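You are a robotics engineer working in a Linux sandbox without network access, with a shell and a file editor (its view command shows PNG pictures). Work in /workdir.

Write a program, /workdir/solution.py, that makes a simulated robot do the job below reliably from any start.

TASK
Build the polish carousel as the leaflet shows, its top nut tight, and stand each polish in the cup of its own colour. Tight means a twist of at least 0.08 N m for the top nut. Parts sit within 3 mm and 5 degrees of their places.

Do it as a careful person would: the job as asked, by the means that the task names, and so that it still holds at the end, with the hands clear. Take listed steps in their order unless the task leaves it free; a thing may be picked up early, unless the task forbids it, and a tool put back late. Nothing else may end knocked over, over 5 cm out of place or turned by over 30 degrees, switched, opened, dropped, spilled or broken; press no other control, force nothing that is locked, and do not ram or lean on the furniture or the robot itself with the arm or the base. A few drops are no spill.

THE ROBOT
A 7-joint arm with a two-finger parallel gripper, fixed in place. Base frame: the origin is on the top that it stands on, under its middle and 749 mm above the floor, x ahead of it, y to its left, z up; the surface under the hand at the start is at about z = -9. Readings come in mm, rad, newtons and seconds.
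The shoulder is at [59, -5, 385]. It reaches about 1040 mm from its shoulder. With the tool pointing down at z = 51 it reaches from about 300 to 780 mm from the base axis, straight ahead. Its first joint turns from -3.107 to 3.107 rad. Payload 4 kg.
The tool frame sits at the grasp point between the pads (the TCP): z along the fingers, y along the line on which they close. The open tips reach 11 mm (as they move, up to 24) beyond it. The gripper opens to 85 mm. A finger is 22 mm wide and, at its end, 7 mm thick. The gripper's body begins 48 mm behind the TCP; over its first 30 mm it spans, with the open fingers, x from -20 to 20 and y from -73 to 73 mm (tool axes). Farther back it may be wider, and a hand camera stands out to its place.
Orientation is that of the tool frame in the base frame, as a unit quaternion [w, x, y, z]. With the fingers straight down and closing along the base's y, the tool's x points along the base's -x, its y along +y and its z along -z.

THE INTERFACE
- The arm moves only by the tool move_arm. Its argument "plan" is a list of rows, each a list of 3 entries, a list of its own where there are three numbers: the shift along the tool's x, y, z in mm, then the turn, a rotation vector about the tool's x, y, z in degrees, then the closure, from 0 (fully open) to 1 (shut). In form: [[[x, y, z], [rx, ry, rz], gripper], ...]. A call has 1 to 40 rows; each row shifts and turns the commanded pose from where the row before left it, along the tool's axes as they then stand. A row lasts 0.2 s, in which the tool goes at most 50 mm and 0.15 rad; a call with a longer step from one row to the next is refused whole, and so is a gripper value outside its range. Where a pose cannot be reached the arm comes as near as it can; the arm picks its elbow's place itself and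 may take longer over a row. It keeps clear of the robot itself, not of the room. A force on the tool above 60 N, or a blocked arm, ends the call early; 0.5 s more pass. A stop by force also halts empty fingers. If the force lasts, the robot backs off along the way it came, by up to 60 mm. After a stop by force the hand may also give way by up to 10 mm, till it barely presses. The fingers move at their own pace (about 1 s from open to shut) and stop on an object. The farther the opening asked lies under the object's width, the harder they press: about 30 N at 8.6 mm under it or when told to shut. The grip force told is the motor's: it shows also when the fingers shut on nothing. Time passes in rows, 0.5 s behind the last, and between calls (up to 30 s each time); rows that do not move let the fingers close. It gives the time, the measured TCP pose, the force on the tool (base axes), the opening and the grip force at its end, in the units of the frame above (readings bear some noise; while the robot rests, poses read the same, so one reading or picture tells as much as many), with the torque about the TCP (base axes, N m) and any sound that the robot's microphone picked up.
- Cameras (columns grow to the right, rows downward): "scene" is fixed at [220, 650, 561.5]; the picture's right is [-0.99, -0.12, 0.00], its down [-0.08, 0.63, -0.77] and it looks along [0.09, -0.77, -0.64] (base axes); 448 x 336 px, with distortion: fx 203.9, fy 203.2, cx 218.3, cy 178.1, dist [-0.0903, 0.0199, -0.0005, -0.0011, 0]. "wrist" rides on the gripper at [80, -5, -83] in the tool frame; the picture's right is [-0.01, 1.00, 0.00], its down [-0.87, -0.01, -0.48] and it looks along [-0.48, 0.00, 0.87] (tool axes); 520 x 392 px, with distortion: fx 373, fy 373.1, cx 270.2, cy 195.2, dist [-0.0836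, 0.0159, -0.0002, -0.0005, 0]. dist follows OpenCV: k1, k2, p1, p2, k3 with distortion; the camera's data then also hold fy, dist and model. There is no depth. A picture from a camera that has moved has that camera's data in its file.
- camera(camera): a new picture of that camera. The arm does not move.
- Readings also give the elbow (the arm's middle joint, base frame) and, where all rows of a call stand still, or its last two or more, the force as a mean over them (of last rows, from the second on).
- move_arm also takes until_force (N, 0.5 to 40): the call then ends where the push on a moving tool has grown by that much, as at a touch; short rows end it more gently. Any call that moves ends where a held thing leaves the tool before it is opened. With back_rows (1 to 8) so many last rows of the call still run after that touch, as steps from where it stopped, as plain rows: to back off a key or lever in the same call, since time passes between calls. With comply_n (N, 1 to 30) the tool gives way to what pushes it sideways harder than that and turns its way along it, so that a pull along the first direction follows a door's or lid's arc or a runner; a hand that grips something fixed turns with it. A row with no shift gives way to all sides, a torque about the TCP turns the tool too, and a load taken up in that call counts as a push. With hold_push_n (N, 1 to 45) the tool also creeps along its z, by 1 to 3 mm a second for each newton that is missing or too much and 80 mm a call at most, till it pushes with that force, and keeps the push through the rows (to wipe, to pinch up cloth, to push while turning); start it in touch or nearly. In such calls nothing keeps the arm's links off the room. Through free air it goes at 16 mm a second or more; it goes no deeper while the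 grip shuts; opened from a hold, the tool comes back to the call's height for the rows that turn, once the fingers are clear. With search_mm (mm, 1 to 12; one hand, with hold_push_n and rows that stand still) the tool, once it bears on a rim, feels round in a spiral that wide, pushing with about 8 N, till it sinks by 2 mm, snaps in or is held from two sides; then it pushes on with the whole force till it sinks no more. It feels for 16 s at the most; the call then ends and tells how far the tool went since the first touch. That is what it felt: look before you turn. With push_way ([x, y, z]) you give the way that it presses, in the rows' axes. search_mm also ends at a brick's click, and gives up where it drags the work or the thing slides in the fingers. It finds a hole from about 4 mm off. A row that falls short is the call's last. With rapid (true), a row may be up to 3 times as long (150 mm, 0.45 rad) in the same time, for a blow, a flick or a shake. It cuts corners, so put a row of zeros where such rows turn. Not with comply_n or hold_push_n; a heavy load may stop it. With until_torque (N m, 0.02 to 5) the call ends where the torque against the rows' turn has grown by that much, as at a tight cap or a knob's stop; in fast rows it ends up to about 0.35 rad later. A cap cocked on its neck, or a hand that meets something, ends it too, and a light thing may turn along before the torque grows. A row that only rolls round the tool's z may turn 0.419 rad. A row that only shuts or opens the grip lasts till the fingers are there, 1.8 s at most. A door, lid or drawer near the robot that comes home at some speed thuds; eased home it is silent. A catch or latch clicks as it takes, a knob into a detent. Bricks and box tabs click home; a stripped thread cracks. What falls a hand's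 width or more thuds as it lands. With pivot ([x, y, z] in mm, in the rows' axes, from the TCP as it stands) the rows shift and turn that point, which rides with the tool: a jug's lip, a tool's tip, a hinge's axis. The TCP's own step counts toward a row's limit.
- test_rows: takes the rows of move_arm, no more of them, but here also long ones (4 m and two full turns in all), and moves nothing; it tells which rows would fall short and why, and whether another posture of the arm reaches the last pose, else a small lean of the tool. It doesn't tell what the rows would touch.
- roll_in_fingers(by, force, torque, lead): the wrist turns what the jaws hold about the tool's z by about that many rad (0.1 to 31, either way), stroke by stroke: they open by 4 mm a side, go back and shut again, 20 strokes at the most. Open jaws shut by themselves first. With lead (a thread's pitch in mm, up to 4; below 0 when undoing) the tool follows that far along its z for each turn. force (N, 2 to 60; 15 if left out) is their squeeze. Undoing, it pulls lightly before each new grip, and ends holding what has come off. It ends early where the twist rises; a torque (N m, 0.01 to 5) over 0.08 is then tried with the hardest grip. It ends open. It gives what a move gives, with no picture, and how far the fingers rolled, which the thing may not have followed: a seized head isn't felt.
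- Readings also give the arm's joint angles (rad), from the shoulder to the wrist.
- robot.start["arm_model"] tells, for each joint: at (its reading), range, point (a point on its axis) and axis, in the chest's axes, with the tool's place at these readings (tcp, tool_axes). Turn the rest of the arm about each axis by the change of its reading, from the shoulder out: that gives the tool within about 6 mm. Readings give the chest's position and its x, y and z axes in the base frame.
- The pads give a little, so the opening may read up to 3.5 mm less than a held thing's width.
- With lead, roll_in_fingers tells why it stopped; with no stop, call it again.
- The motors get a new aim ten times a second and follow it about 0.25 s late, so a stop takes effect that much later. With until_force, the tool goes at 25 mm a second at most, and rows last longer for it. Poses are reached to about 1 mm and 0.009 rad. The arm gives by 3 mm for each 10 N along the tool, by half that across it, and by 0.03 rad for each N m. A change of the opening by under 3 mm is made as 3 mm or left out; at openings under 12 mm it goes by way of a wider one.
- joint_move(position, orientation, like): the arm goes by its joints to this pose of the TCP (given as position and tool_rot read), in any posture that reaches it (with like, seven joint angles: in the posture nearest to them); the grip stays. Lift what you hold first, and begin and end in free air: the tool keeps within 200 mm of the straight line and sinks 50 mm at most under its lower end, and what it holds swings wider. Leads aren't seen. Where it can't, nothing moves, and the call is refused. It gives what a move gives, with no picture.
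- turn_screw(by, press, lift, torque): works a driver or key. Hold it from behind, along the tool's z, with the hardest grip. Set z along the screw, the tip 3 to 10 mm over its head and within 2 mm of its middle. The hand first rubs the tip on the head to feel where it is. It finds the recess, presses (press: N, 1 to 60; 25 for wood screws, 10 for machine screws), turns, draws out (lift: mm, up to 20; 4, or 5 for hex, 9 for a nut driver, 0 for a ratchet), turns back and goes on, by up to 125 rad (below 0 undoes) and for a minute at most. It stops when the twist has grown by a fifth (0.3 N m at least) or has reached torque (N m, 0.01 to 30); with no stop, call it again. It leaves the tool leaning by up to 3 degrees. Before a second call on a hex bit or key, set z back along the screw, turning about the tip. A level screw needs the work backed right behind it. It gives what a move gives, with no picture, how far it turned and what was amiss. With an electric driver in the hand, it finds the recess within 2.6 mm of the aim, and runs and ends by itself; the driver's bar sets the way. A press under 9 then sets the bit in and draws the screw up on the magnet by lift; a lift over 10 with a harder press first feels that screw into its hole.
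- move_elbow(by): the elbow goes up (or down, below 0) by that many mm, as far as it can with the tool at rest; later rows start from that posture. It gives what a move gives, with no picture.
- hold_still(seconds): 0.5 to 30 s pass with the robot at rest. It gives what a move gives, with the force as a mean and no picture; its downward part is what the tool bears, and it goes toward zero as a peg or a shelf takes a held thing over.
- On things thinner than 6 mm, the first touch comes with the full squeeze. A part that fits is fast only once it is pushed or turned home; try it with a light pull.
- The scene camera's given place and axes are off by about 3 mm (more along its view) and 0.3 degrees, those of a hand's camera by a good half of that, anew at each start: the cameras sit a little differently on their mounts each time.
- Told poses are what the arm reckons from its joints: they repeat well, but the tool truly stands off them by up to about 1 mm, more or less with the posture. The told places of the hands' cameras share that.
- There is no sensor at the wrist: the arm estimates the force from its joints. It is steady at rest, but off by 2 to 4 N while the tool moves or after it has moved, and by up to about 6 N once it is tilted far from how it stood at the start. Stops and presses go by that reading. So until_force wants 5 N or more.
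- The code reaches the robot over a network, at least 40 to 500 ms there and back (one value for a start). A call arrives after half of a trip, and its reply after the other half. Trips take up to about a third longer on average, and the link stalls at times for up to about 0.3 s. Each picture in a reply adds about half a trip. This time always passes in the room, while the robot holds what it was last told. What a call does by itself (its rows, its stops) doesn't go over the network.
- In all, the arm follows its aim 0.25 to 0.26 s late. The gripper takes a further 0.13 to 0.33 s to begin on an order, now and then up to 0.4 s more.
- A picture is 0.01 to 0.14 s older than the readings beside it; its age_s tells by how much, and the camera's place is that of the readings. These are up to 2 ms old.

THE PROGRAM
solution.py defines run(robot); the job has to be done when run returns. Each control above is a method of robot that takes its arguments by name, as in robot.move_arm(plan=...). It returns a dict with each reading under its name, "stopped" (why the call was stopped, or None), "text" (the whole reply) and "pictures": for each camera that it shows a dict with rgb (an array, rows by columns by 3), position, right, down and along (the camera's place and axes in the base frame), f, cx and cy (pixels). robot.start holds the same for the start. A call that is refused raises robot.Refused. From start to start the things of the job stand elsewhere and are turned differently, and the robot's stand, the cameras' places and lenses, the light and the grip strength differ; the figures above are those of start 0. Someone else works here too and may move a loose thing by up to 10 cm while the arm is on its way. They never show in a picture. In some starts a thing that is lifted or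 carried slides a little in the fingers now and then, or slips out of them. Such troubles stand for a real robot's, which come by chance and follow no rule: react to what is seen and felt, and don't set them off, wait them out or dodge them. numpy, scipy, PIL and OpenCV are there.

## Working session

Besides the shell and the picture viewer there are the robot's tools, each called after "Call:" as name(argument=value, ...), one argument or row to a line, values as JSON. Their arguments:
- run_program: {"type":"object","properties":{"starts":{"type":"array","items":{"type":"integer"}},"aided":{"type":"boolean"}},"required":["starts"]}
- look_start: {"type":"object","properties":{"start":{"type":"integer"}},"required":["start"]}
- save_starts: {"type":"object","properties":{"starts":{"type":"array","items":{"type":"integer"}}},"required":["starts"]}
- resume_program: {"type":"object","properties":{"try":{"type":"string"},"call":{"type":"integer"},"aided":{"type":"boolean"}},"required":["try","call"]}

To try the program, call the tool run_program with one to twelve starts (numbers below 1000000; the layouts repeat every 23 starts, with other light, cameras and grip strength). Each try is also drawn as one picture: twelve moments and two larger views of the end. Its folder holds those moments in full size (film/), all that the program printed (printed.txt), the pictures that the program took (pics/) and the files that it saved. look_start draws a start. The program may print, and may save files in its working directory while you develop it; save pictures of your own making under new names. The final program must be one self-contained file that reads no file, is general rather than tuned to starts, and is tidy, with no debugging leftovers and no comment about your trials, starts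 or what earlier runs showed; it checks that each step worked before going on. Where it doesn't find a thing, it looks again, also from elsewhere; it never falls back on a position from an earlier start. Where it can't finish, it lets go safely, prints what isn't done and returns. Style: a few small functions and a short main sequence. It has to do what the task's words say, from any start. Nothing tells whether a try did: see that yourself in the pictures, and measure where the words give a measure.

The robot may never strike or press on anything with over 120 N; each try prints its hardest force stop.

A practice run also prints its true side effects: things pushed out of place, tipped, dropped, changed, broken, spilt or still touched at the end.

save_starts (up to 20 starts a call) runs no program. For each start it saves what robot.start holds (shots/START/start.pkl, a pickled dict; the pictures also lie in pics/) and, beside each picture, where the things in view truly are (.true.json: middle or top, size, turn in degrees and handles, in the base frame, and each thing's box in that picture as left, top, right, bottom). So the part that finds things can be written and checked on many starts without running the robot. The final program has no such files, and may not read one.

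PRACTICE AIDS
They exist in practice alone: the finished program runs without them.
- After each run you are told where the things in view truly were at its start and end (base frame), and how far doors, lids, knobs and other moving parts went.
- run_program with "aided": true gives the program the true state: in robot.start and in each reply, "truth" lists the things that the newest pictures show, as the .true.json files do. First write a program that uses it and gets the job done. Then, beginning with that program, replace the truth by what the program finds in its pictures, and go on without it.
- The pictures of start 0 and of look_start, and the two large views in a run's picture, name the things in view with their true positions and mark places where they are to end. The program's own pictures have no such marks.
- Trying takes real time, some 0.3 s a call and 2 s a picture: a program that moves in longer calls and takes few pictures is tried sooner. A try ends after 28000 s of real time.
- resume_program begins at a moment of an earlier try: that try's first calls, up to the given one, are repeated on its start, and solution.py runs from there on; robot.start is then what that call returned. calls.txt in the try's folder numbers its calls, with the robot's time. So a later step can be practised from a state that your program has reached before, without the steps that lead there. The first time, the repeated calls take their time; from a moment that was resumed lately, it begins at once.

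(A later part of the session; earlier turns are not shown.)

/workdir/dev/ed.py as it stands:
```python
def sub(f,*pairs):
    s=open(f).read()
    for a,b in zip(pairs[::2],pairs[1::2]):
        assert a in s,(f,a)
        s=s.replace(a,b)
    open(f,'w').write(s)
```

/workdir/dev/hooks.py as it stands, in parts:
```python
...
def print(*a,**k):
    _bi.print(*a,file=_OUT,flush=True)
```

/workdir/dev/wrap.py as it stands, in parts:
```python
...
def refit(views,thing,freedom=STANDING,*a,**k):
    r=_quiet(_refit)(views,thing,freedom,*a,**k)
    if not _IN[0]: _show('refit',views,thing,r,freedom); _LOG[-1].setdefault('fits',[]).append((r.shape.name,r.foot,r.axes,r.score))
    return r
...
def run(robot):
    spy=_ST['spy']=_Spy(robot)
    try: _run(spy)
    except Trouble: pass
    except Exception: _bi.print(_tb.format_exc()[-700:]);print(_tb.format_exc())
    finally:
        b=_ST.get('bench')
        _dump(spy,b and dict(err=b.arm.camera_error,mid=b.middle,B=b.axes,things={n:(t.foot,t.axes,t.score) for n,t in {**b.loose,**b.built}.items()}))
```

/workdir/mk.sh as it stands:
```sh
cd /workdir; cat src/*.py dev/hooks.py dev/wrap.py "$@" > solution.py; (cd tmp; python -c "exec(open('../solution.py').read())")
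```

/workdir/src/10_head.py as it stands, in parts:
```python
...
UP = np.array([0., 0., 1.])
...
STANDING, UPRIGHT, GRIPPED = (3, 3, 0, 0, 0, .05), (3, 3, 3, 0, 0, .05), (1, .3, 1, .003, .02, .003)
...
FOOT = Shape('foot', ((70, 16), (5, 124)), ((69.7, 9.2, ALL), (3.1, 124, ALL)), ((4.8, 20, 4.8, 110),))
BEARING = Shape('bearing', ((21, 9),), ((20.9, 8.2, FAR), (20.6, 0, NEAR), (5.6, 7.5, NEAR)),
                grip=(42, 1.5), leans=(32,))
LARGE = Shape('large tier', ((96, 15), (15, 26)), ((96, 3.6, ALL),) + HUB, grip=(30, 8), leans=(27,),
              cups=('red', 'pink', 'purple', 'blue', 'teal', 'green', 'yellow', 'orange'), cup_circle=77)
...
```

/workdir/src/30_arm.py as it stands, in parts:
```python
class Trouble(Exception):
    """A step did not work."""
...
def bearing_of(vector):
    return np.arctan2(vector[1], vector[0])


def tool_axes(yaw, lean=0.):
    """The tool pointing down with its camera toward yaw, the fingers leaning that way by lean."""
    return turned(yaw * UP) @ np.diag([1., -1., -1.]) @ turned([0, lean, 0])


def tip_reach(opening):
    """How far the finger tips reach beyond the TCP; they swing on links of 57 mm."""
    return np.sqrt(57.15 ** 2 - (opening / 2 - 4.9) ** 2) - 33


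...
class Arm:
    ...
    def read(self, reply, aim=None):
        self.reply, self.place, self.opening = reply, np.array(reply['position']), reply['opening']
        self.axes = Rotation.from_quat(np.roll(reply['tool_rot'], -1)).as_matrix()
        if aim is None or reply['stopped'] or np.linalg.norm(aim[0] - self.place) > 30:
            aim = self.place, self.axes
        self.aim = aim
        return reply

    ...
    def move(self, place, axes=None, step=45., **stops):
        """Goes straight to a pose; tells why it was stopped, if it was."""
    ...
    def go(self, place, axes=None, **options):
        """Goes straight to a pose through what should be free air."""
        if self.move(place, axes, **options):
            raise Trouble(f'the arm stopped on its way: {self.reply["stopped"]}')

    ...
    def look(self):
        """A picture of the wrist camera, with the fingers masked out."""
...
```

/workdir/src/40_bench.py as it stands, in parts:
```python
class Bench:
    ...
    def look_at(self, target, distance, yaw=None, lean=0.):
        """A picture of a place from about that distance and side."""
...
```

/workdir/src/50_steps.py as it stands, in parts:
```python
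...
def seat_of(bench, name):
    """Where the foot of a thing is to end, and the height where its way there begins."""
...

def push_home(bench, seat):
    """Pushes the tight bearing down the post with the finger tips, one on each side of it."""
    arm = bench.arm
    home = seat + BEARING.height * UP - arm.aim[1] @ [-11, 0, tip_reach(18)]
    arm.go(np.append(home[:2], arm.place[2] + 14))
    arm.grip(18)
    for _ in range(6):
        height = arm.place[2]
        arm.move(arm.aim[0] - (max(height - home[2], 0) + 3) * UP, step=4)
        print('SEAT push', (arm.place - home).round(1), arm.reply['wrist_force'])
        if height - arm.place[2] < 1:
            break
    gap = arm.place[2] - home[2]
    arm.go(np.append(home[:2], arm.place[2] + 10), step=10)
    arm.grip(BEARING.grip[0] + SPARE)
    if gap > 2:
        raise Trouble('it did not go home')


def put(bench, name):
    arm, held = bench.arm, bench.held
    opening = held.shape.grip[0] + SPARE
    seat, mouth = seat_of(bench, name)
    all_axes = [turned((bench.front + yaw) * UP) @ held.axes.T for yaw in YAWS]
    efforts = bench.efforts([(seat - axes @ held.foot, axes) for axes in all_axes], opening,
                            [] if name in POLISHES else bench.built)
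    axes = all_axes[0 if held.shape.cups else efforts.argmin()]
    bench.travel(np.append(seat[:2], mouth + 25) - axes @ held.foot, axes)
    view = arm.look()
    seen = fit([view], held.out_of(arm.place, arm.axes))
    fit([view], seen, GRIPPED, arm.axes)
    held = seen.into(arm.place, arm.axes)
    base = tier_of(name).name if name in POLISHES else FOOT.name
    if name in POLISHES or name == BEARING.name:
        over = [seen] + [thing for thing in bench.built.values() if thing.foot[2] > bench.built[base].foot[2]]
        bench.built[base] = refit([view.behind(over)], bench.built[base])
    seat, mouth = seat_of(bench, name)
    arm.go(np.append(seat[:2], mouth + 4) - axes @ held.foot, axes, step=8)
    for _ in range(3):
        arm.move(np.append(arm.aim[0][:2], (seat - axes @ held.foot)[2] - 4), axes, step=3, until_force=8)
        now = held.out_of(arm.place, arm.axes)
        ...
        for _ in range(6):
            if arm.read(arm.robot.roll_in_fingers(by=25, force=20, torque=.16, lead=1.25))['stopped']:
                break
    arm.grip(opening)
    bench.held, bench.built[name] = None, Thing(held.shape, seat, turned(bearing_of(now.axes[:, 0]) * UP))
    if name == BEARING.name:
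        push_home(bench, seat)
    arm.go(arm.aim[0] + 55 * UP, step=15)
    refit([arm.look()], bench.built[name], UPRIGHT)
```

```bash
cd /workdir && python - <<'E'
import sys;sys.path.insert(0,'dev')
from ed import sub
sub('src/10_head.py',""",
                grip=(42, 1.5), leans=(32,))""",", grip=(42, 1.5))")
s=open('src/50_steps.py').read()
s=s[:s.index('def push_home(')]+'''def push_home(bench, top):
    """Pushes the tight bearing down the post with the finger tips, one on each side of it.

    Flat tips start it square; for the last stretch the hand leans, so that the post passes the palm.
    """
    arm, post = bench.arm, bench.built[FOOT.name].foot
    seated = seat_of(bench, LARGE.name)[0][2]
    arm.go(arm.aim[0] + 15 * UP)
    for lean, corner, goal in ((0, 0, seated + 38), (.55, -11, seated)):
        axes = tool_axes(bearing_of(post - arm.shoulder), lean)
        tips = axes @ [corner, 0, tip_reach(18)]
        arm.go(np.append(post[:2], top + 5) - tips, axes)
        arm.grip(18)
        for _ in range(5 if lean else 1):
            stopped = arm.move(arm.aim[0] - (max(arm.place[2] + tips[2] - goal, 0) + 2.5) * UP, step=3)
            last, top = top, arm.place[2] + tips[2]
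            print('SEAT push', round(top - seated, 1), arm.reply['wrist_force'])
            if stopped or top < goal or last - top < 1:
                break
        arm.go(np.append(arm.aim[0][:2], arm.place[2] + 6), step=6)
    if top > seated + 1.5:
        raise Trouble('it did not go home')


'''+s[s.index('def put('):]
open('src/50_steps.py','w').write(s)
sub('src/50_steps.py',"push_home(bench, seat)","push_home(bench, now.foot[2] + BEARING.height)",
"""    refit([arm.look()], bench.built[name], UPRIGHT)
""","""    view = arm.look()
    refit([view], bench.built[name], UPRIGHT)
    if name == BEARING.name:
        bench.built[base] = refit([bench.look_at(seat, 270, lean=.45)], bench.built[base])
""")
sub('dev/wrap.py',"_tb.format_exc()[-700:]","_tb.format_exc()[-300:]")
E
sh mk.sh
```

```text
(no output)
```

Call:
run_program(
  starts=[105,106,107,108,109,110],
  aided=true,
)

```text
start 105: the program ran to its end; ended at 160 s after 99 calls; force stops 1, the hardest at 62 N; side effects: none; picture: runs/018_start105/film.png
truly, at the start (base frame, mm): bronze bearing middle [599.0, 10.0, 13.0], turned 137.0 degrees; spacer sleeve middle [598.0, 85.0, 26.0], turned 118.0 degrees; red display polish middle [588.0, 541.0, 44.0], turned -137.0 degrees; orange display polish middle [506.0, 556.0, 44.0], turned 104.0 degrees; yellow display polish middle [554.0, 488.0, 44.0], turned -114.0 degrees; green display polish middle [335.0, 573.0, 44.0], turned 121.0 degrees; teal display polish middle [562.0, 589.0, 44.0], turned 109.0 degrees; blue display polish middle [355.0, 481.0, 44.0], turned 139.0 degrees; purple display polish middle [413.0, 523.0, 44.0], turned 80.0 degrees; pink display polish middle [476.0, 647.0, 44.0], turned -137.0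 degrees; large tier middle [441.0, 60.0, 22.0], turned 118.0 degrees; white display polish middle [411.0, 675.0, 44.0], turned -28.0 degrees; grey display polish middle [441.0, 477.0, 44.0], turned 114.0 degrees; black display polish middle [439.0, 590.0, 44.0], turned -78.0 degrees; brown display polish middle [574.0, 662.0, 44.0], turned 164.0 degrees; gold display polish middle [513.0, 512.0, 44.0], turned 100.0 degrees
truly, at the end (base frame, mm): bronze bearing middle [473.0, 327.0, 58.0], turned 166.0 degrees; spacer sleeve middle [598.0, 85.0, 26.0], turned 118.0 degrees; red display polish middle [588.0, 541.0, 44.0], turned -137.0 degrees; orange display polish middle [506.0, 556.0, 44.0], turned 104.0 degrees; yellow display polish middle [554.0, 488.0, 44.0], turned -114.0 degrees; green display polish middle [335.0, 573.0, 44.0], turned 121.0 degrees; teal display polish middle [562.0, 589.0, 44.0], turned 109.0 degrees; blue display polish middle [355.0, 481.0, 44.0], turned 139.0 degrees; purple display polish middle [413.0, 523.0, 44.0], turned 80.0 degrees; pink display polish middle [476.0, 647.0, 44.0], turned -137.0 degrees; large tier middle [441.0, 60.0, 22.0], turned 118.0 degrees; white display polish middle [411.0, 675.0, 44.0], turned -28.0 degrees; grey display polish middle [441.0, 477.0, 44.0], turned 114.0 degrees; black display polish middle [439.0, 590.0, 44.0], turned -78.0 degrees; brown display polish middle [574.0, 662.0, 44.0], turned 164.0 degrees; gold display polish middle [513.0, 512.0, 44.0], turned 100.0 degrees
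#74 put bearing: it did not go home
y", line 739, in run
    take(bench, name)
    ~~~~^^^^^^^^^^^^^
  File "solution.py", line 805, in g
    try: return f(bench,*a,**k)
                ~^^^^^^^^^^^^^^
  File "solution.py", line 642, in take
    width = bench.loose[name].shape.grip[0]
            ~~~~~~~~~~~^^^^^^
KeyError: 'bearing'

start 106: the program ran to its end; ended at 840 s after 433 calls; force stops 0; side effects: none; picture: runs/018_start106/film.png
truly, at the start (base frame, mm): bronze bearing middle [804.0, -71.0, 8.0], turned -85.0 degrees; spacer sleeve middle [750.0, -52.0, 20.0], turned 154.0 degrees; red display polish middle [283.0, 209.0, 39.0], turned -3.0 degrees; orange display polish middle [325.0, 363.0, 39.0], turned -75.0 degrees; yellow display polish middle [358.0, 308.0, 39.0], turned 83.0 degrees; green display polish middle [482.0, 277.0, 39.0], turned 51.0 degrees; teal display polish middle [397.0, 416.0, 39.0], turned -66.0 degrees; blue display polish middle [352.0, 257.0, 39.0], turned 57.0 degrees; purple display polish middle [314.0, 272.0, 39.0], turned -45.0 degrees; pink display polish middle [311.0, 153.0, 39.0], turned -175.0 degrees; large tier middle [641.0, -132.0, 16.0], turned 154.0 degrees; white display polish middle [433.0, 327.0, 39.0], turned -64.0 degrees; grey display polish middle [365.0, 194.0, 39.0], turned -73.0 degrees; black display polish middle [277.0, 320.0, 39.0], turned 42.0 degrees; brown display polish middle [443.0, 373.0, 39.0], turned -16.0 degrees; gold display polish middle [434.0, 254.0, 39.0], turned 114.0 degrees
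truly, at the end (base frame, mm): red display polish middle [570.0, 153.0, 69.0], turned -6.0 degrees; orange display polish middle [588.0, 96.0, 69.0], turned -138.0 degrees; yellow display polish middle [560.0, 43.0, 69.0], turned -11.0 degrees; green display polish middle [503.0, 27.0, 69.0], turned -80.0 degrees; teal display polish middle [452.0, 54.0, 69.0], turned 105.0 degrees; blue display polish middle [435.0, 111.0, 69.0], turned 12.0 degrees; purple display polish middle [461.0, 162.0, 69.0], turned 83.0 degrees; pink display polish middle [518.0, 179.0, 69.0], turned -118.0 degrees; large tier middle [511.0, 103.0, 41.0], turned 130.0 degrees; white display polish middle [539.0, 132.0, 129.0], turned -86.0 degrees; grey display polish middle [546.0, 86.0, 129.0], turned -103.0 degrees; black display polish middle [504.0, 63.0, 129.0], turned 78.0 degrees; brown display polish middle [471.0, 98.0, 129.0], turned -44.0 degrees; gold display polish middle [493.0, 139.0, 129.0], turned 39.0 degrees; small tier middle [511.0, 103.0, 101.0], turned 135.0 degrees; top nut middle [511.0, 103.0, 127.0], turned 111.0 degrees
#51 take bearing: it is not where it was

start 107: the program ran to its end; ended at 915 s after 405 calls; force stops 0; side effects: none; picture: runs/018_start107/film.png
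truly, at the start (base frame, mm): bronze bearing middle [591.0, -1.0, 13.0], turned -158.0 degrees; spacer sleeve middle [556.0, 70.0, 26.0], turned -137.0 degrees; red display polish middle [380.0, 532.0, 44.0], turned 73.0 degrees; orange display polish middle [533.0, 481.0, 44.0], turned 54.0 degrees; yellow display polish middle [403.0, 649.0, 44.0], turned 155.0 degrees; green display polish middle [375.0, 462.0, 44.0], turned 165.0 degrees; teal display polish middle [505.0, 658.0, 44.0], turned -180.0 degrees; blue display polish middle [454.0, 491.0, 44.0], turned -175.0 degrees; purple display polish middle [375.0, 601.0, 44.0], turned 138.0 degrees; pink display polish middle [467.0, 546.0, 44.0], turned 76.0 degrees; large tier middle [417.0, 47.0, 22.0], turned 120.0 degrees; white display polish middle [508.0, 599.0, 44.0], turned -9.0 degrees; grey display polish middle [312.0, 565.0, 44.0], turned -169.0 degrees; black display polish middle [322.0, 463.0, 44.0], turned -106.0 degrees; brown display polish middle [430.0, 619.0, 44.0], turned 169.0 degrees; gold display polish middle [551.0, 533.0, 44.0], turned -94.0 degrees
truly, at the end (base frame, mm): red display polish middle [520.0, 327.0, 74.0], turned 21.0 degrees; orange display polish middle [505.0, 270.0, 74.0], turned -29.0 degrees; yellow display polish middle [455.0, 240.0, 74.0], turned -169.0 degrees; green display polish middle [398.0, 255.0, 74.0], turned 159.0 degrees; teal display polish middle [368.0, 306.0, 74.0], turned 133.0 degrees; blue display polish middle [383.0, 362.0, 74.0], turned -82.0 degrees; purple display polish middle [433.0, 392.0, 74.0], turned -6.0 degrees; pink display polish middle [491.0, 377.0, 74.0], turned 70.0 degrees; large tier middle [444.0, 316.0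, 47.0], turned 98.0 degrees; white display polish middle [483.0, 324.0, 134.0], turned -26.0 degrees; grey display polish middle [464.0, 281.0, 134.0], turned -117.0 degrees; black display polish middle [417.0, 286.0, 134.0], turned -103.0 degrees; brown display polish middle [407.0, 332.0, 134.0], turned 69.0 degrees; gold display polish middle [448.0, 356.0, 134.0], turned -40.0 degrees; small tier middle [444.0, 316.0, 107.0], turned 102.0 degrees; top nut middle [444.0, 316.0, 132.0], turned 130.0 degrees

start 108: the program ran to its end; ended at 896 s after 407 calls; force stops 0; side effects: none; picture: runs/018_start108/film.png
truly, at the start (base frame, mm): bronze bearing middle [796.0, -70.0, 12.0], turned 99.0 degrees; spacer sleeve middle [754.0, -11.0, 24.0], turned 146.0 degrees; red display polish middle [496.0, 312.0, 43.0], turned 174.0 degrees; orange display polish middle [458.0, 327.0, 43.0], turned -10.0 degrees; yellow display polish middle [312.0, 232.0, 43.0], turned 23.0 degrees; green display polish middle [401.0, 431.0, 43.0], turned 69.0 degrees; teal display polish middle [371.0, 323.0, 43.0], turned -154.0 degrees; blue display polish middle [339.0, 194.0, 43.0], turned 0.0 degrees; purple display polish middle [322.0, 281.0, 43.0], turned -51.0 degrees; pink display polish middle [293.0, 336.0, 43.0], turned -135.0 degrees; large tier middle [651.0, -118.0, 20.0], turned 154.0 degrees; white display polish middle [433.0, 379.0, 43.0], turned 33.0 degrees; grey display polish middle [409.0, 273.0, 43.0], turned -18.0 degrees; black display polish middle [408.0, 217.0, 43.0], turned -166.0 degrees; brown display polish middle [368.0, 372.0, 43.0], turned 55.0 degrees; gold display polish middle [352.0, 240.0, 43.0], turned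 -69.0 degrees
truly, at the end (base frame, mm): red display polish middle [578.0, 168.0, 73.0], turned -149.0 degrees; orange display polish middle [599.0, 113.0, 73.0], turned -57.0 degrees; yellow display polish middle [572.0, 60.0, 73.0], turned -68.0 degrees; green display polish middle [516.0, 39.0, 73.0], turned -72.0 degrees; teal display polish middle [464.0, 65.0, 73.0], turned 22.0 degrees; blue display polish middle [445.0, 121.0, 73.0], turned -173.0 degrees; purple display polish middle [470.0, 174.0, 73.0], turned 39.0 degrees; pink display polish middle [525.0, 194.0, 73.0], turned -104.0 degrees; large tier middle [521.0, 117.0, 45.0], turned 132.0 degrees; white display polish middle [548.0, 147.0, 133.0], turned 7.0 degrees; grey display polish middle [557.0, 100.0, 133.0], turned -86.0 degrees; black display polish middle [515.0, 78.0, 133.0], turned -106.0 degrees; brown display polish middle [481.0, 111.0, 133.0], turned 30.0 degrees; gold display polish middle [501.0, 153.0, 133.0], turned -146.0 degrees; small tier middle [521.0, 117.0, 105.0], turned 136.0 degrees; top nut middle [521.0, 118.0, 131.0], turned 111.0 degrees

start 109: the program ran to its end; ended at 824 s after 406 calls; force stops 0; side effects: none; picture: runs/018_start109/film.png
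truly, at the start (base frame, mm): bronze bearing middle [792.0, -165.0, 14.0], turned -69.0 degrees; spacer sleeve middle [744.0, -115.0, 26.0], turned 90.0 degrees; red display polish middle [348.0, 177.0, 45.0], turned -31.0 degrees; orange display polish middle [381.0, 237.0, 45.0], turned 108.0 degrees; yellow display polish middle [364.0, 131.0, 45.0], turned -103.0 degrees; green display polish middle [280.0, 207.0, 45.0], turned -29.0 degrees; teal display polish middle [437.0, 257.0, 45.0], turned 99.0 degrees; blue display polish middle [314.0, 303.0, 45.0], turned -82.0 degrees; purple display polish middle [348.0, 374.0, 45.0], turned -48.0 degrees; pink display polish middle [252.0, 266.0, 45.0], turned -36.0 degrees; large tier middle [626.0, -200.0, 22.0], turned 154.0 degrees; white display polish middle [411.0, 290.0, 45.0], turned 50.0 degrees; grey display polish middle [470.0, 199.0, 45.0], turned -179.0 degrees; black display polish middle [392.0, 187.0, 45.0], turned -154.0 degrees; brown display polish middle [314.0, 89.0, 45.0], turned 104.0 degrees; gold display polish middle [294.0, 167.0, 45.0], turned -11.0 degrees
truly, at the end (base frame, mm): red display polish middle [557.0, 88.0, 75.0], turned -49.0 degrees; orange display polish middle [576.0, 32.0, 75.0], turned 68.0 degrees; yellow display polish middle [550.0, -21.0, 75.0], turned 179.0 degrees; green display polish middle [493.0, -40.0, 75.0], turned -170.0 degrees; teal display polish middle [440.0, -14.0, 75.0], turned -75.0 degrees; blue display polish middle [423.0, 43.0, 75.0], turned -136.0 degrees; purple display polish middle [449.0, 95.0, 75.0], turned 32.0 degrees; pink display polish middle [505.0, 113.0, 75.0], turned -4.0 degrees; large tier middle [499.0, 37.0,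 47.0], turned 131.0 degrees; white display polish middle [526.0, 67.0, 135.0], turned -25.0 degrees; grey display polish middle [535.0, 21.0, 135.0], turned 129.0 degrees; black display polish middle [494.0, -2.0, 135.0], turned 118.0 degrees; brown display polish middle [460.0, 31.0, 135.0], turned 101.0 degrees; gold display polish middle [480.0, 73.0, 135.0], turned -132.0 degrees; small tier middle [499.0, 37.0, 107.0], turned 137.0 degrees; top nut middle [499.0, 37.0, 133.0], turned -169.0 degrees

start 110: the program ran to its end; ended at 892 s after 405 calls; force stops 0; side effects: carousel white broken; picture: runs/018_start110/film.png
truly, at the start (base frame, mm): bronze bearing middle [795.0, 26.0, 11.0], turned -51.0 degrees; spacer sleeve middle [749.0, 58.0, 24.0], turned 8.0 degrees; red display polish middle [282.0, 167.0, 42.0], turned 29.0 degrees; orange display polish middle [378.0, 385.0, 42.0], turned -177.0 degrees; yellow display polish middle [248.0, 279.0, 42.0], turned 81.0 degrees; green display polish middle [289.0, 433.0, 42.0], turned 122.0 degrees; teal display polish middle [336.0, 348.0, 42.0], turned -54.0 degrees; blue display polish middle [267.0, 352.0, 42.0], turned 98.0 degrees; purple display polish middle [423.0, 347.0, 42.0], turned -37.0 degrees; pink display polish middle [258.0, 234.0, 42.0], turned -58.0 degrees; large tier middle [661.0, -43.0, 20.0], turned 166.0 degrees; white display polish middle [325.0, 409.0, 42.0], turned 53.0 degrees; grey display polish middle [224.0, 362.0, 42.0], turned 36.0 degrees; black display polish middle [312.0, 252.0, 42.0], turned -78.0 degrees; brown display polish middle [346.0, 309.0, 42.0], turned 2.0 degrees; gold display polish middle [333.0, 217.0, 42.0],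 turned 138.0 degrees
truly, at the end (base frame, mm): red display polish middle [538.0, 218.0, 72.0], turned 42.0 degrees; orange display polish middle [564.0, 165.0, 72.0], turned 134.0 degrees; yellow display polish middle [542.0, 110.0, 72.0], turned -18.0 degrees; green display polish middle [489.0, 85.0, 72.0], turned -25.0 degrees; teal display polish middle [434.0, 105.0, 72.0], turned -56.0 degrees; blue display polish middle [408.0, 158.0, 72.0], turned 43.0 degrees; purple display polish middle [429.0, 214.0, 72.0], turned 57.0 degrees; pink display polish middle [483.0, 239.0, 72.0], turned -29.0 degrees; large tier middle [486.0, 162.0, 45.0], turned 137.0 degrees; white display polish middle [12509.0, 3370.0, -60720.0], turned -63.0 degrees; grey display polish middle [525.0, 155.0, 132.0], turned -13.0 degrees; black display polish middle [492.0, 122.0, 132.0], turned -174.0 degrees; brown display polish middle [450.0, 144.0, 132.0], turned -29.0 degrees; gold display polish middle [458.0, 190.0, 133.0], turned 30.0 degrees; small tier middle [486.0, 162.0, 105.0], turned 152.0 degrees; top nut middle [486.0, 161.0, 130.0], turned -156.0 degrees
```

```bash
cd /workdir; wc -l src/*.py; cat src/10_head.py src/20_vision.py
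```

```text
   63 src/10_head.py
  268 src/20_vision.py
  136 src/30_arm.py
  120 src/40_bench.py
  135 src/50_steps.py
   19 src/60_main.py
  741 total
"""Builds the polish carousel and stands each polish in the cup of its colour (mm, rad, N)."""
from copy import copy
from dataclasses import dataclass, replace

import cv2
import numpy as np
from scipy.ndimage import map_coordinates
from scipy.optimize import linear_sum_assignment
from scipy.spatial.transform import Rotation

UP = np.array([0., 0., 1.])
ALL, NEAR, FAR = 0, 1, -1
STANDING, UPRIGHT, GRIPPED = (3, 3, 0, 0, 0, .05), (3, 3, 3, 0, 0, .05), (1, .3, 1, .003, .02, .003)
YAWS = np.radians(np.arange(0, 360, 5))


@dataclass(frozen=True)
class Shape:
    """A round part.

    bulk: (radius, top) of the cylinders that hold it; rims: (radius, height, side that shows);
    walls: (r0, h0, r1, h1); grip: its width, and the height of the finger tips, where it is taken;
    leans: of the hand that takes it, in degrees, the best first; cups: their colours, counter-clockwise.
    """
    name: str
    bulk: tuple
    rims: tuple
    walls: tuple = ()
    grip: tuple = ()
    leans: tuple = (0, 10, 20, 30)
    cups: tuple = ()
    cup_circle: float = 0.

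    @property
    def radius(self):
        return self.bulk[0][0]

    @property
    def height(self):
        return self.bulk[-1][1]


HUB = ((14.6, 25.5, ALL), (5.5, 24.4, ALL))
CUP = Shape('cup', ((16.7, 15),), ((16.7, 14.6, FAR), (16.6, 4.3, NEAR), (13.6, 13, NEAR), (13.7, 4.3, FAR)))
FOOT = Shape('foot', ((70, 16), (5, 124)), ((69.7, 9.2, ALL), (3.1, 124, ALL)), ((4.8, 20, 4.8, 110),))
BEARING = Shape('bearing', ((21, 9),), ((20.9, 8.2, FAR), (20.6, 0, NEAR), (5.6, 7.5, NEAR)), grip=(42, 1.5))
LARGE = Shape('large tier', ((96, 15), (15, 26)), ((96, 3.6, ALL),) + HUB, grip=(30, 8), leans=(27,),
              cups=('red', 'pink', 'purple', 'blue', 'teal', 'green', 'yellow', 'orange'), cup_circle=77)
SLEEVE = Shape('sleeve', ((12, 34),), ((11.7, 34, ALL), (11.9, .3, NEAR), (6, 33.5, ALL)), ((11.9, 0, 11.9, 34),),
               grip=(24, 12))
SMALL = Shape('small tier', ((58, 15), (15, 26)), ((58, 3.6, ALL),) + HUB, grip=(30, 16.5),
              cups=('white', 'gold', 'brown', 'black', 'grey'), cup_circle=40)
NUT = Shape('top nut', ((13.5, 22),), ((12, 22, ALL), (13.3, 0, NEAR)), ((13.3, 0, 13.3, 20),),
            grip=(27, 4), leans=(0,))
BOTTLE = Shape('polish', ((13, 8), (13, 35), (8.2, 52), (8, 71)), ((6.8, 71, ALL), (12.7, 1, NEAR), (12.7, 30, FAR)),
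               ((12.85, 2, 12.85, 29), (8.1, 38, 7.4, 70)), grip=(16, 43), leans=(0, 10, -10, 20, 30, 40))
STACK = (BEARING, LARGE, SLEEVE, SMALL, NUT)
POLISHES = SMALL.cups + LARGE.cups
PAINT = dict(red=(90, 40, 42), pink=(115, 72, 85), purple=(58, 44, 74), blue=(44, 55, 88), teal=(36, 74, 74),
             green=(48, 82, 52), yellow=(108, 94, 36), orange=(108, 70, 44), white=(112, 110, 106),
             gold=(74, 62, 38), brown=(58, 45, 42), black=(39, 39, 40), grey=(64, 64, 63))
BOARD_HALF = np.array([388., 158.])
PLATE, SPARE = 4.5, 14


def unit(v):
    return v / np.maximum(np.linalg.norm(v, axis=-1, keepdims=True), 1e-9)


def heading(angle):
    return np.stack([np.cos(angle), np.sin(angle), np.zeros_like(angle)], -1)


def turned(vector):
    return Rotation.from_rotvec(vector).as_matrix()


@dataclass(eq=False)
class Thing:
    """A part at a pose: the middle of its underside, and its axes as columns."""
    shape: Shape
    foot: np.ndarray
    axes: np.ndarray
    score: float = 0.

    def ring(self, radius, height, count=24):
        angles = np.linspace(0, 2 * np.pi, count, endpoint=False)
        return self.foot + (radius * heading(angles) + height * UP) @ self.axes.T

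    def cup_feet(self):
        return self.ring(self.shape.cup_circle, 0, len(self.shape.cups))

    def out_of(self, place, axes):
        """The thing in the base frame, if it is given in the frame of a tool at that pose."""
        return replace(self, foot=place + axes @ self.foot, axes=axes @ self.axes)

    def into(self, place, axes):
        return self.out_of(-place @ axes, axes.T)


class View:
    """A picture with its camera's geometry."""

    def __init__(self, picture):
        self.place = np.array(picture['position'], float)
        self.axes = np.array([picture['right'], picture['down'], picture['along']], float).T
        self.focal = np.array([picture['f'], picture.get('fy', picture['f'])])
        self.centre = np.array([picture['cx'], picture['cy']])
        self.dist = np.array(picture.get('dist', np.zeros(5)), float)
        self.rgb = cv2.GaussianBlur(np.asarray(picture['rgb'], np.float32), (0, 0), .7)
        self.tone = np.log(self.rgb + 25)
        self.free = np.zeros(self.rgb.shape[:2], np.uint8)
        self.free[3:-3, 3:-3] = 1
        soft = cv2.GaussianBlur(self.tone, (0, 0), .8)
        slope = (cv2.Sobel(soft, -1, 1, 0) + 1j * cv2.Sobel(soft, -1, 0, 1)) / 8
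        self.edges = (slope ** 2).sum(-1) / ((abs(slope) ** 2).sum(-1) + .05 ** 2)

    def project(self, points):
        local = (points - self.place) @ self.axes
        x, y = np.moveaxis(local[..., :2] / np.maximum(local[..., 2:], 1), -1, 0)
        k1, k2, p1, p2, k3 = self.dist
        r2 = np.minimum(x * x + y * y, 3.5)
        scale = 1 + r2 * (k1 + r2 * (k2 + r2 * k3)) + 2 * (p1 * y + p2 * x) * (r2 < 3.5)
        return np.stack([x * scale + p2 * r2, y * scale + p1 * r2], -1) * self.focal + self.centre

    def nearest(self, pixels):
        """Index of the nearest pixels; those outside land on the border, which is never free."""
        index = np.clip(np.rint(pixels), 0, np.array(self.free.shape[::-1]) - 1).astype(int)
        return index[..., 1], index[..., 0]

    def colours(self, points):
        """The colours at those of the points that are in view."""
        index = self.nearest(self.project(points))
        return self.rgb[index][self.free[index] > 0]

    def hull(self, points):
        return cv2.convexHull(np.rint(self.project(np.vstack(points))).astype(np.int32))

    def behind(self, things):
        """The view without what those things hide."""
        view = copy(self)
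        view.free = self.free.copy()
        for thing in things:
            bottoms = [0] + [top for _, top in thing.shape.bulk]
            for bottom, (radius, top) in zip(bottoms, thing.shape.bulk):
                cv2.fillConvexPoly(view.free, self.hull([thing.ring(radius + 1.5, h) for h in (bottom, top)]), 0)
        return view


def outline(shape, feet, axis, view, spacing):
    """Edge points of a shape at each foot: points, pixels, normals in the picture, lengths in view."""
    feet = np.atleast_2d(feet)[:, None]
    to_camera = view.place - feet
    to_camera = to_camera - (to_camera @ axis)[..., None] * axis + 1e-6
    away = np.linalg.norm(to_camera, axis=-1, keepdims=True)
    front = to_camera / away
    side = np.cross(axis, front)
    points, steps = [], []
    for radius, height, shown in shape.rims:
        count = int(np.clip(2 * np.pi * radius / spacing, 12, 240 / spacing))
        angle = np.arange(count)[:, None] * 2 * np.pi / count
        visible = shown * (away * np.cos(angle) - radius) >= 0
        points.append(feet + height * axis + radius * (np.cos(angle) * front + np.sin(angle) * side))
        steps.append((np.cos(angle) * side - np.sin(angle) * front) * visible * 2 * np.pi * radius / count)
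    for r0, h0, r1, h1 in shape.walls:
        count = max(3, int((h1 - h0) / spacing / 2))
        share = (np.arange(count)[:, None] + .5) / count
        cosine = np.minimum(r0 / away, 1)
        for sign in (-1, 1):
            out = cosine * front + sign * np.sqrt(1 - cosine ** 2) * side
            points.append(feet + (h0 + share * (h1 - h0)) * axis + (r0 + share * (r1 - r0)) * out)
            steps.append(np.ones((count, 1)) * (cosine < 1) * axis * (h1 - h0) / count)
    points, steps = np.concatenate(points, 1), np.concatenate(steps, 1)
    pixels = view.project(points)
    along = (view.project(points + .01 * steps) - pixels) * 100
    return points, pixels, unit(along)[..., ::-1] * [1, -1], np.linalg.norm(along, axis=-1)


def match(views, shape, feet, axis=UP):
    """How well the pictures' edges follow the shape at each foot, from about 0 to 1."""
    total, seen = np.zeros((2, len(feet)))
    for view in views:
        near = (abs(view.project(feet) - view.centre) < view.centre + 20).all(1)
        _, pixels, normals, lengths = outline(shape, feet[near], axis, view, 4.)
        index = view.nearest(pixels)
        agreement = (view.edges[index] * (normals[..., 0] - 1j * normals[..., 1]) ** 2).real
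        weights = lengths * view.free[index] / lengths.sum(1, keepdims=True).clip(1e-9)
        total[near] += (agreement * weights).sum(1)
        seen[near] += weights.sum(1)
    return total / np.maximum(seen, .6)


def edge_offsets(view, thing, reach):
    """For the thing's outline: points, normals, pixels to the nearest edge, weights, share found."""
    pieces = [outline(thing.shape, thing.foot, thing.axes[:, 2], view, 1.5)]
    if thing.shape.cups:
        pieces.append(outline(CUP, thing.cup_feet(), thing.axes[:, 2], view, 2.5))
    keep = [(piece[3] > .2) & (view.free[view.nearest(piece[1])] > 0) for piece in pieces]
    points, pixels, normals, lengths = (np.concatenate([p[i][k] for p, k in zip(pieces, keep)]) for i in range(4))
    offsets = np.arange(-reach - 1, reach + 1.1, .5)
    probes = pixels[:, None] + offsets[:, None] * normals[:, None]
    profile = np.stack([map_coordinates(view.rgb[..., c], [probes[..., 1], probes[..., 0]], order=1, mode='nearest')
                        for c in range(3)], -1)
    slope = np.linalg.norm((profile[:, 2:] - profile[:, :-2]) / (profile.mean(1, keepdims=True) + 25), axis=-1)
    left, middle, right = slope[:, :-2], slope[:, 1:-1], slope[:, 2:]
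    peaks = offsets[2:-2] + .25 * (right - left) / np.maximum(2 * middle - left - right, 1e-6)
    strength = middle * (middle >= left) * (middle > right)
    edge = np.arange(len(points)), (strength * np.exp(-(offsets[2:-2] / reach) ** 2)).argmax(1)
    trust = strength[edge] ** 2 / (strength[edge] ** 2 + .06 ** 2)
    return points, normals, np.clip(peaks[edge], -reach, reach), trust, np.minimum(lengths, 3)


def evidence(view, thing, reach):
    """Normal equations for the shift and turn that put a thing on the edges, and the share of edge found."""
    points, normals, offsets, trust, lengths = edge_offsets(view, thing, reach)
    motions = [np.broadcast_to(e, points.shape) for e in np.eye(3)]
    motions += [np.cross(e, points - thing.foot) for e in np.eye(3)]
    jacobian = ((view.project(points + 1e-4 * np.array(motions)) - view.project(points)) * normals).sum(-1) * 1e4
    weights = trust * lengths / (1 + (2 * offsets / reach) ** 2) ** 2
    return (jacobian * weights) @ jacobian.T, jacobian @ (weights * offsets), weights.sum(), lengths.sum()


def nudged(thing, motion):
    return replace(thing, foot=thing.foot + motion[:3], axes=turned(motion[3:]) @ thing.axes)


def fit(views, thing, freedom=STANDING, axes=np.eye(3)):
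    """Moves a thing onto the pictures' edges. freedom: expected error of its shift and turn along the axes."""
    basis, moved = np.kron(np.eye(2), axes) * freedom, np.zeros(6)
    widest = np.clip(4 * views[0].focal[0] / np.linalg.norm(views[0].place - thing.foot), 4, 8)
    for reach in np.append(np.round(2 * np.geomspace(widest, 2, 6)) / 2, (2, 2)):
        matrix, pull, found, length = map(sum, zip(*(evidence(view, thing, reach) for view in views)))
        step = np.linalg.solve(basis.T @ matrix @ basis + np.eye(6), basis.T @ pull - moved)
        thing, moved = replace(nudged(thing, basis @ step), score=found / max(length, 40)), moved + step
    return thing


def refit(views, thing, freedom=STANDING):
    """The best of the fits that begin round about a thing's place."""
    feet = grid(thing.foot, 4, 4).reshape(-1, 3)
    guesses = [replace(thing, foot=foot) for foot in feet]
    if thing.shape.cups:
        guesses += [replace(thing, axes=turned(arc / thing.shape.cup_circle * UP) @ thing.axes) for arc in range(-20, 21, 5)]
    return max((fit(views, guess, freedom) for guess in guesses), key=lambda seen: seen.score)


def camera_error(views, tier):
    """Shift and turn of the wrist camera (tool axes) that make views from all round agree on a tier."""
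    spread = np.array([5, 5, .2, 1e-3, 1e-3, .1, 1.5, 1.5, 2, .002, .002, .002])
    arm_noise = np.diag([.2, .2, .5, .01, .01, .002]) ** 2
    matrix, pull = np.diag(spread ** -2.), np.zeros(12)
    for view in views:
        seen = refit([view], tier, UPRIGHT)
        motion = np.append(seen.foot - tier.foot, Rotation.from_matrix(seen.axes @ tier.axes.T).as_rotvec())
        weight = np.linalg.inv(np.linalg.inv(evidence(view, seen, 2)[0] + 1e-3 * np.eye(6)) * 20 + arm_noise)
        lever = np.cross(view.tool.T, tier.foot - view.place).T
        effect = np.hstack([np.eye(6), -np.block([[view.tool, lever], [np.zeros((3, 3)), view.tool]])])
        matrix, pull = matrix + effect.T @ weight @ effect, pull + effect.T @ weight @ motion
    return np.linalg.solve(matrix, pull)[6:]


def grid(centre, half, step, axes=np.eye(3)):
    """Points about a centre, out to half (x, y) along the axes."""
    x, y = np.meshgrid(*(np.arange(-(h // step), h // step + 1) * step for h in np.broadcast_to(half, 2)))
    return centre + x[..., None] * axes[:, 0] + y[..., None] * axes[:, 1]


def colour_gaps(seen, names, brightness):
    """How far each colour seen is from each paint; brightness counts by that share."""
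    gaps = np.log(np.array(seen) + 5)[:, None] - np.log(np.array([PAINT[name] for name in names]) + 5)
    gaps -= np.nanmean(gaps, (0, 1))
    return np.nan_to_num(np.linalg.norm(gaps - (1 - brightness) * gaps.mean(-1, keepdims=True), axis=-1) ** 2)


def spun(views, tier):
    """The tier turned so that its model's cups lie on the cups of their colours in the pictures."""
    count = len(tier.shape.cups)
    angles = np.arange(count * 45) * 2 * np.pi / (count * 45)
    scores = match(views, CUP, tier.foot + tier.shape.cup_circle * heading(angles))
    angles = angles[scores.reshape(count, -1).sum(0).argmax()::45]
    colours = []
    for foot in tier.foot + tier.shape.cup_circle * heading(angles):
        pixels = np.vstack([view.colours(Thing(CUP, foot, np.eye(3)).ring(15.2, 10)) for view in views])
        colours.append(np.percentile(pixels, 35, 0) if len(pixels) > 8 else np.full(3, np.nan))
    gaps = colour_gaps(colours, tier.shape.cups, .4)
    return replace(tier, axes=turned(angles[np.argmin([np.roll(gaps, -i, 0).trace() for i in range(count)])] * UP))


def polish_colour(views, bottle, bottles):
    """The colour of a bottle's shoulder, where no cap hides it."""
    pixels = []
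    for view in views:
        mask = cv2.fillConvexPoly(np.zeros_like(view.free), view.hull([bottle.ring(11.5, 23), bottle.ring(11.5, 30)]), 1)
        for other in bottles:
            cv2.fillConvexPoly(mask, view.hull([other.ring(9, 37), other.ring(9, 71)]), 0)
        pixels.append(view.rgb[mask & view.free > 0])
    return np.median(np.vstack(pixels), 0)


def search(views, shape, places, most=3):
    """The upright things of a shape that best fit the pictures on a grid of places, best first."""
    feet = places.reshape(-1, 3)
    scores = np.concatenate([match(views, shape, feet[i:i + 2000]) for i in range(0, len(feet), 2000)])
    found = []
    while len(found) < most and scores.max() > .1:
        thing = Thing(shape, feet[scores.argmax()], np.eye(3))
        scores[np.linalg.norm(feet - thing.foot, axis=1) < 12] = 0
        found.append(fit(views, spun(views, thing) if shape.cups else thing))
    return sorted(found, key=lambda thing: -thing.score)


def find_board(views):
    """The blue board: its middle, its axes (y to the back, the robot's side) and how plainly it shows."""
    step, plainest = 8., (-1., None, None)
    length, width = (2 * BOARD_HALF / step).astype(int) | 1
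    for yaw in np.radians(np.arange(0, 180, 1.5)):
        axes = turned(yaw * UP)
        points = grid(np.zeros(3), 1100, step, axes)
        blue, seen = np.zeros((2,) + points.shape[:2])
        for view in views:
            index = view.nearest(view.project(points))
            tint = view.tone[..., 1:].mean(-1) - view.tone[..., 0]
            blue += np.clip(tint[index] - np.median(tint), -.15, .25) * view.free[index]
            seen += view.free[index]
        inner, outer = (cv2.boxFilter(blue / np.maximum(seen, 1), -1, (length + more, width + more), normalize=False)
                        for more in (0, 8))
        score = (inner - 1.5 * (outer - inner)) / (length * width)
        if score.max() > plainest[0]:
            plainest = score.max(), points.reshape(-1, 3)[score.argmax()], axes
    score, middle, axes = plainest
    return middle, axes if middle @ axes[:, 1] < 0 else axes * [-1, -1, 1], score
```

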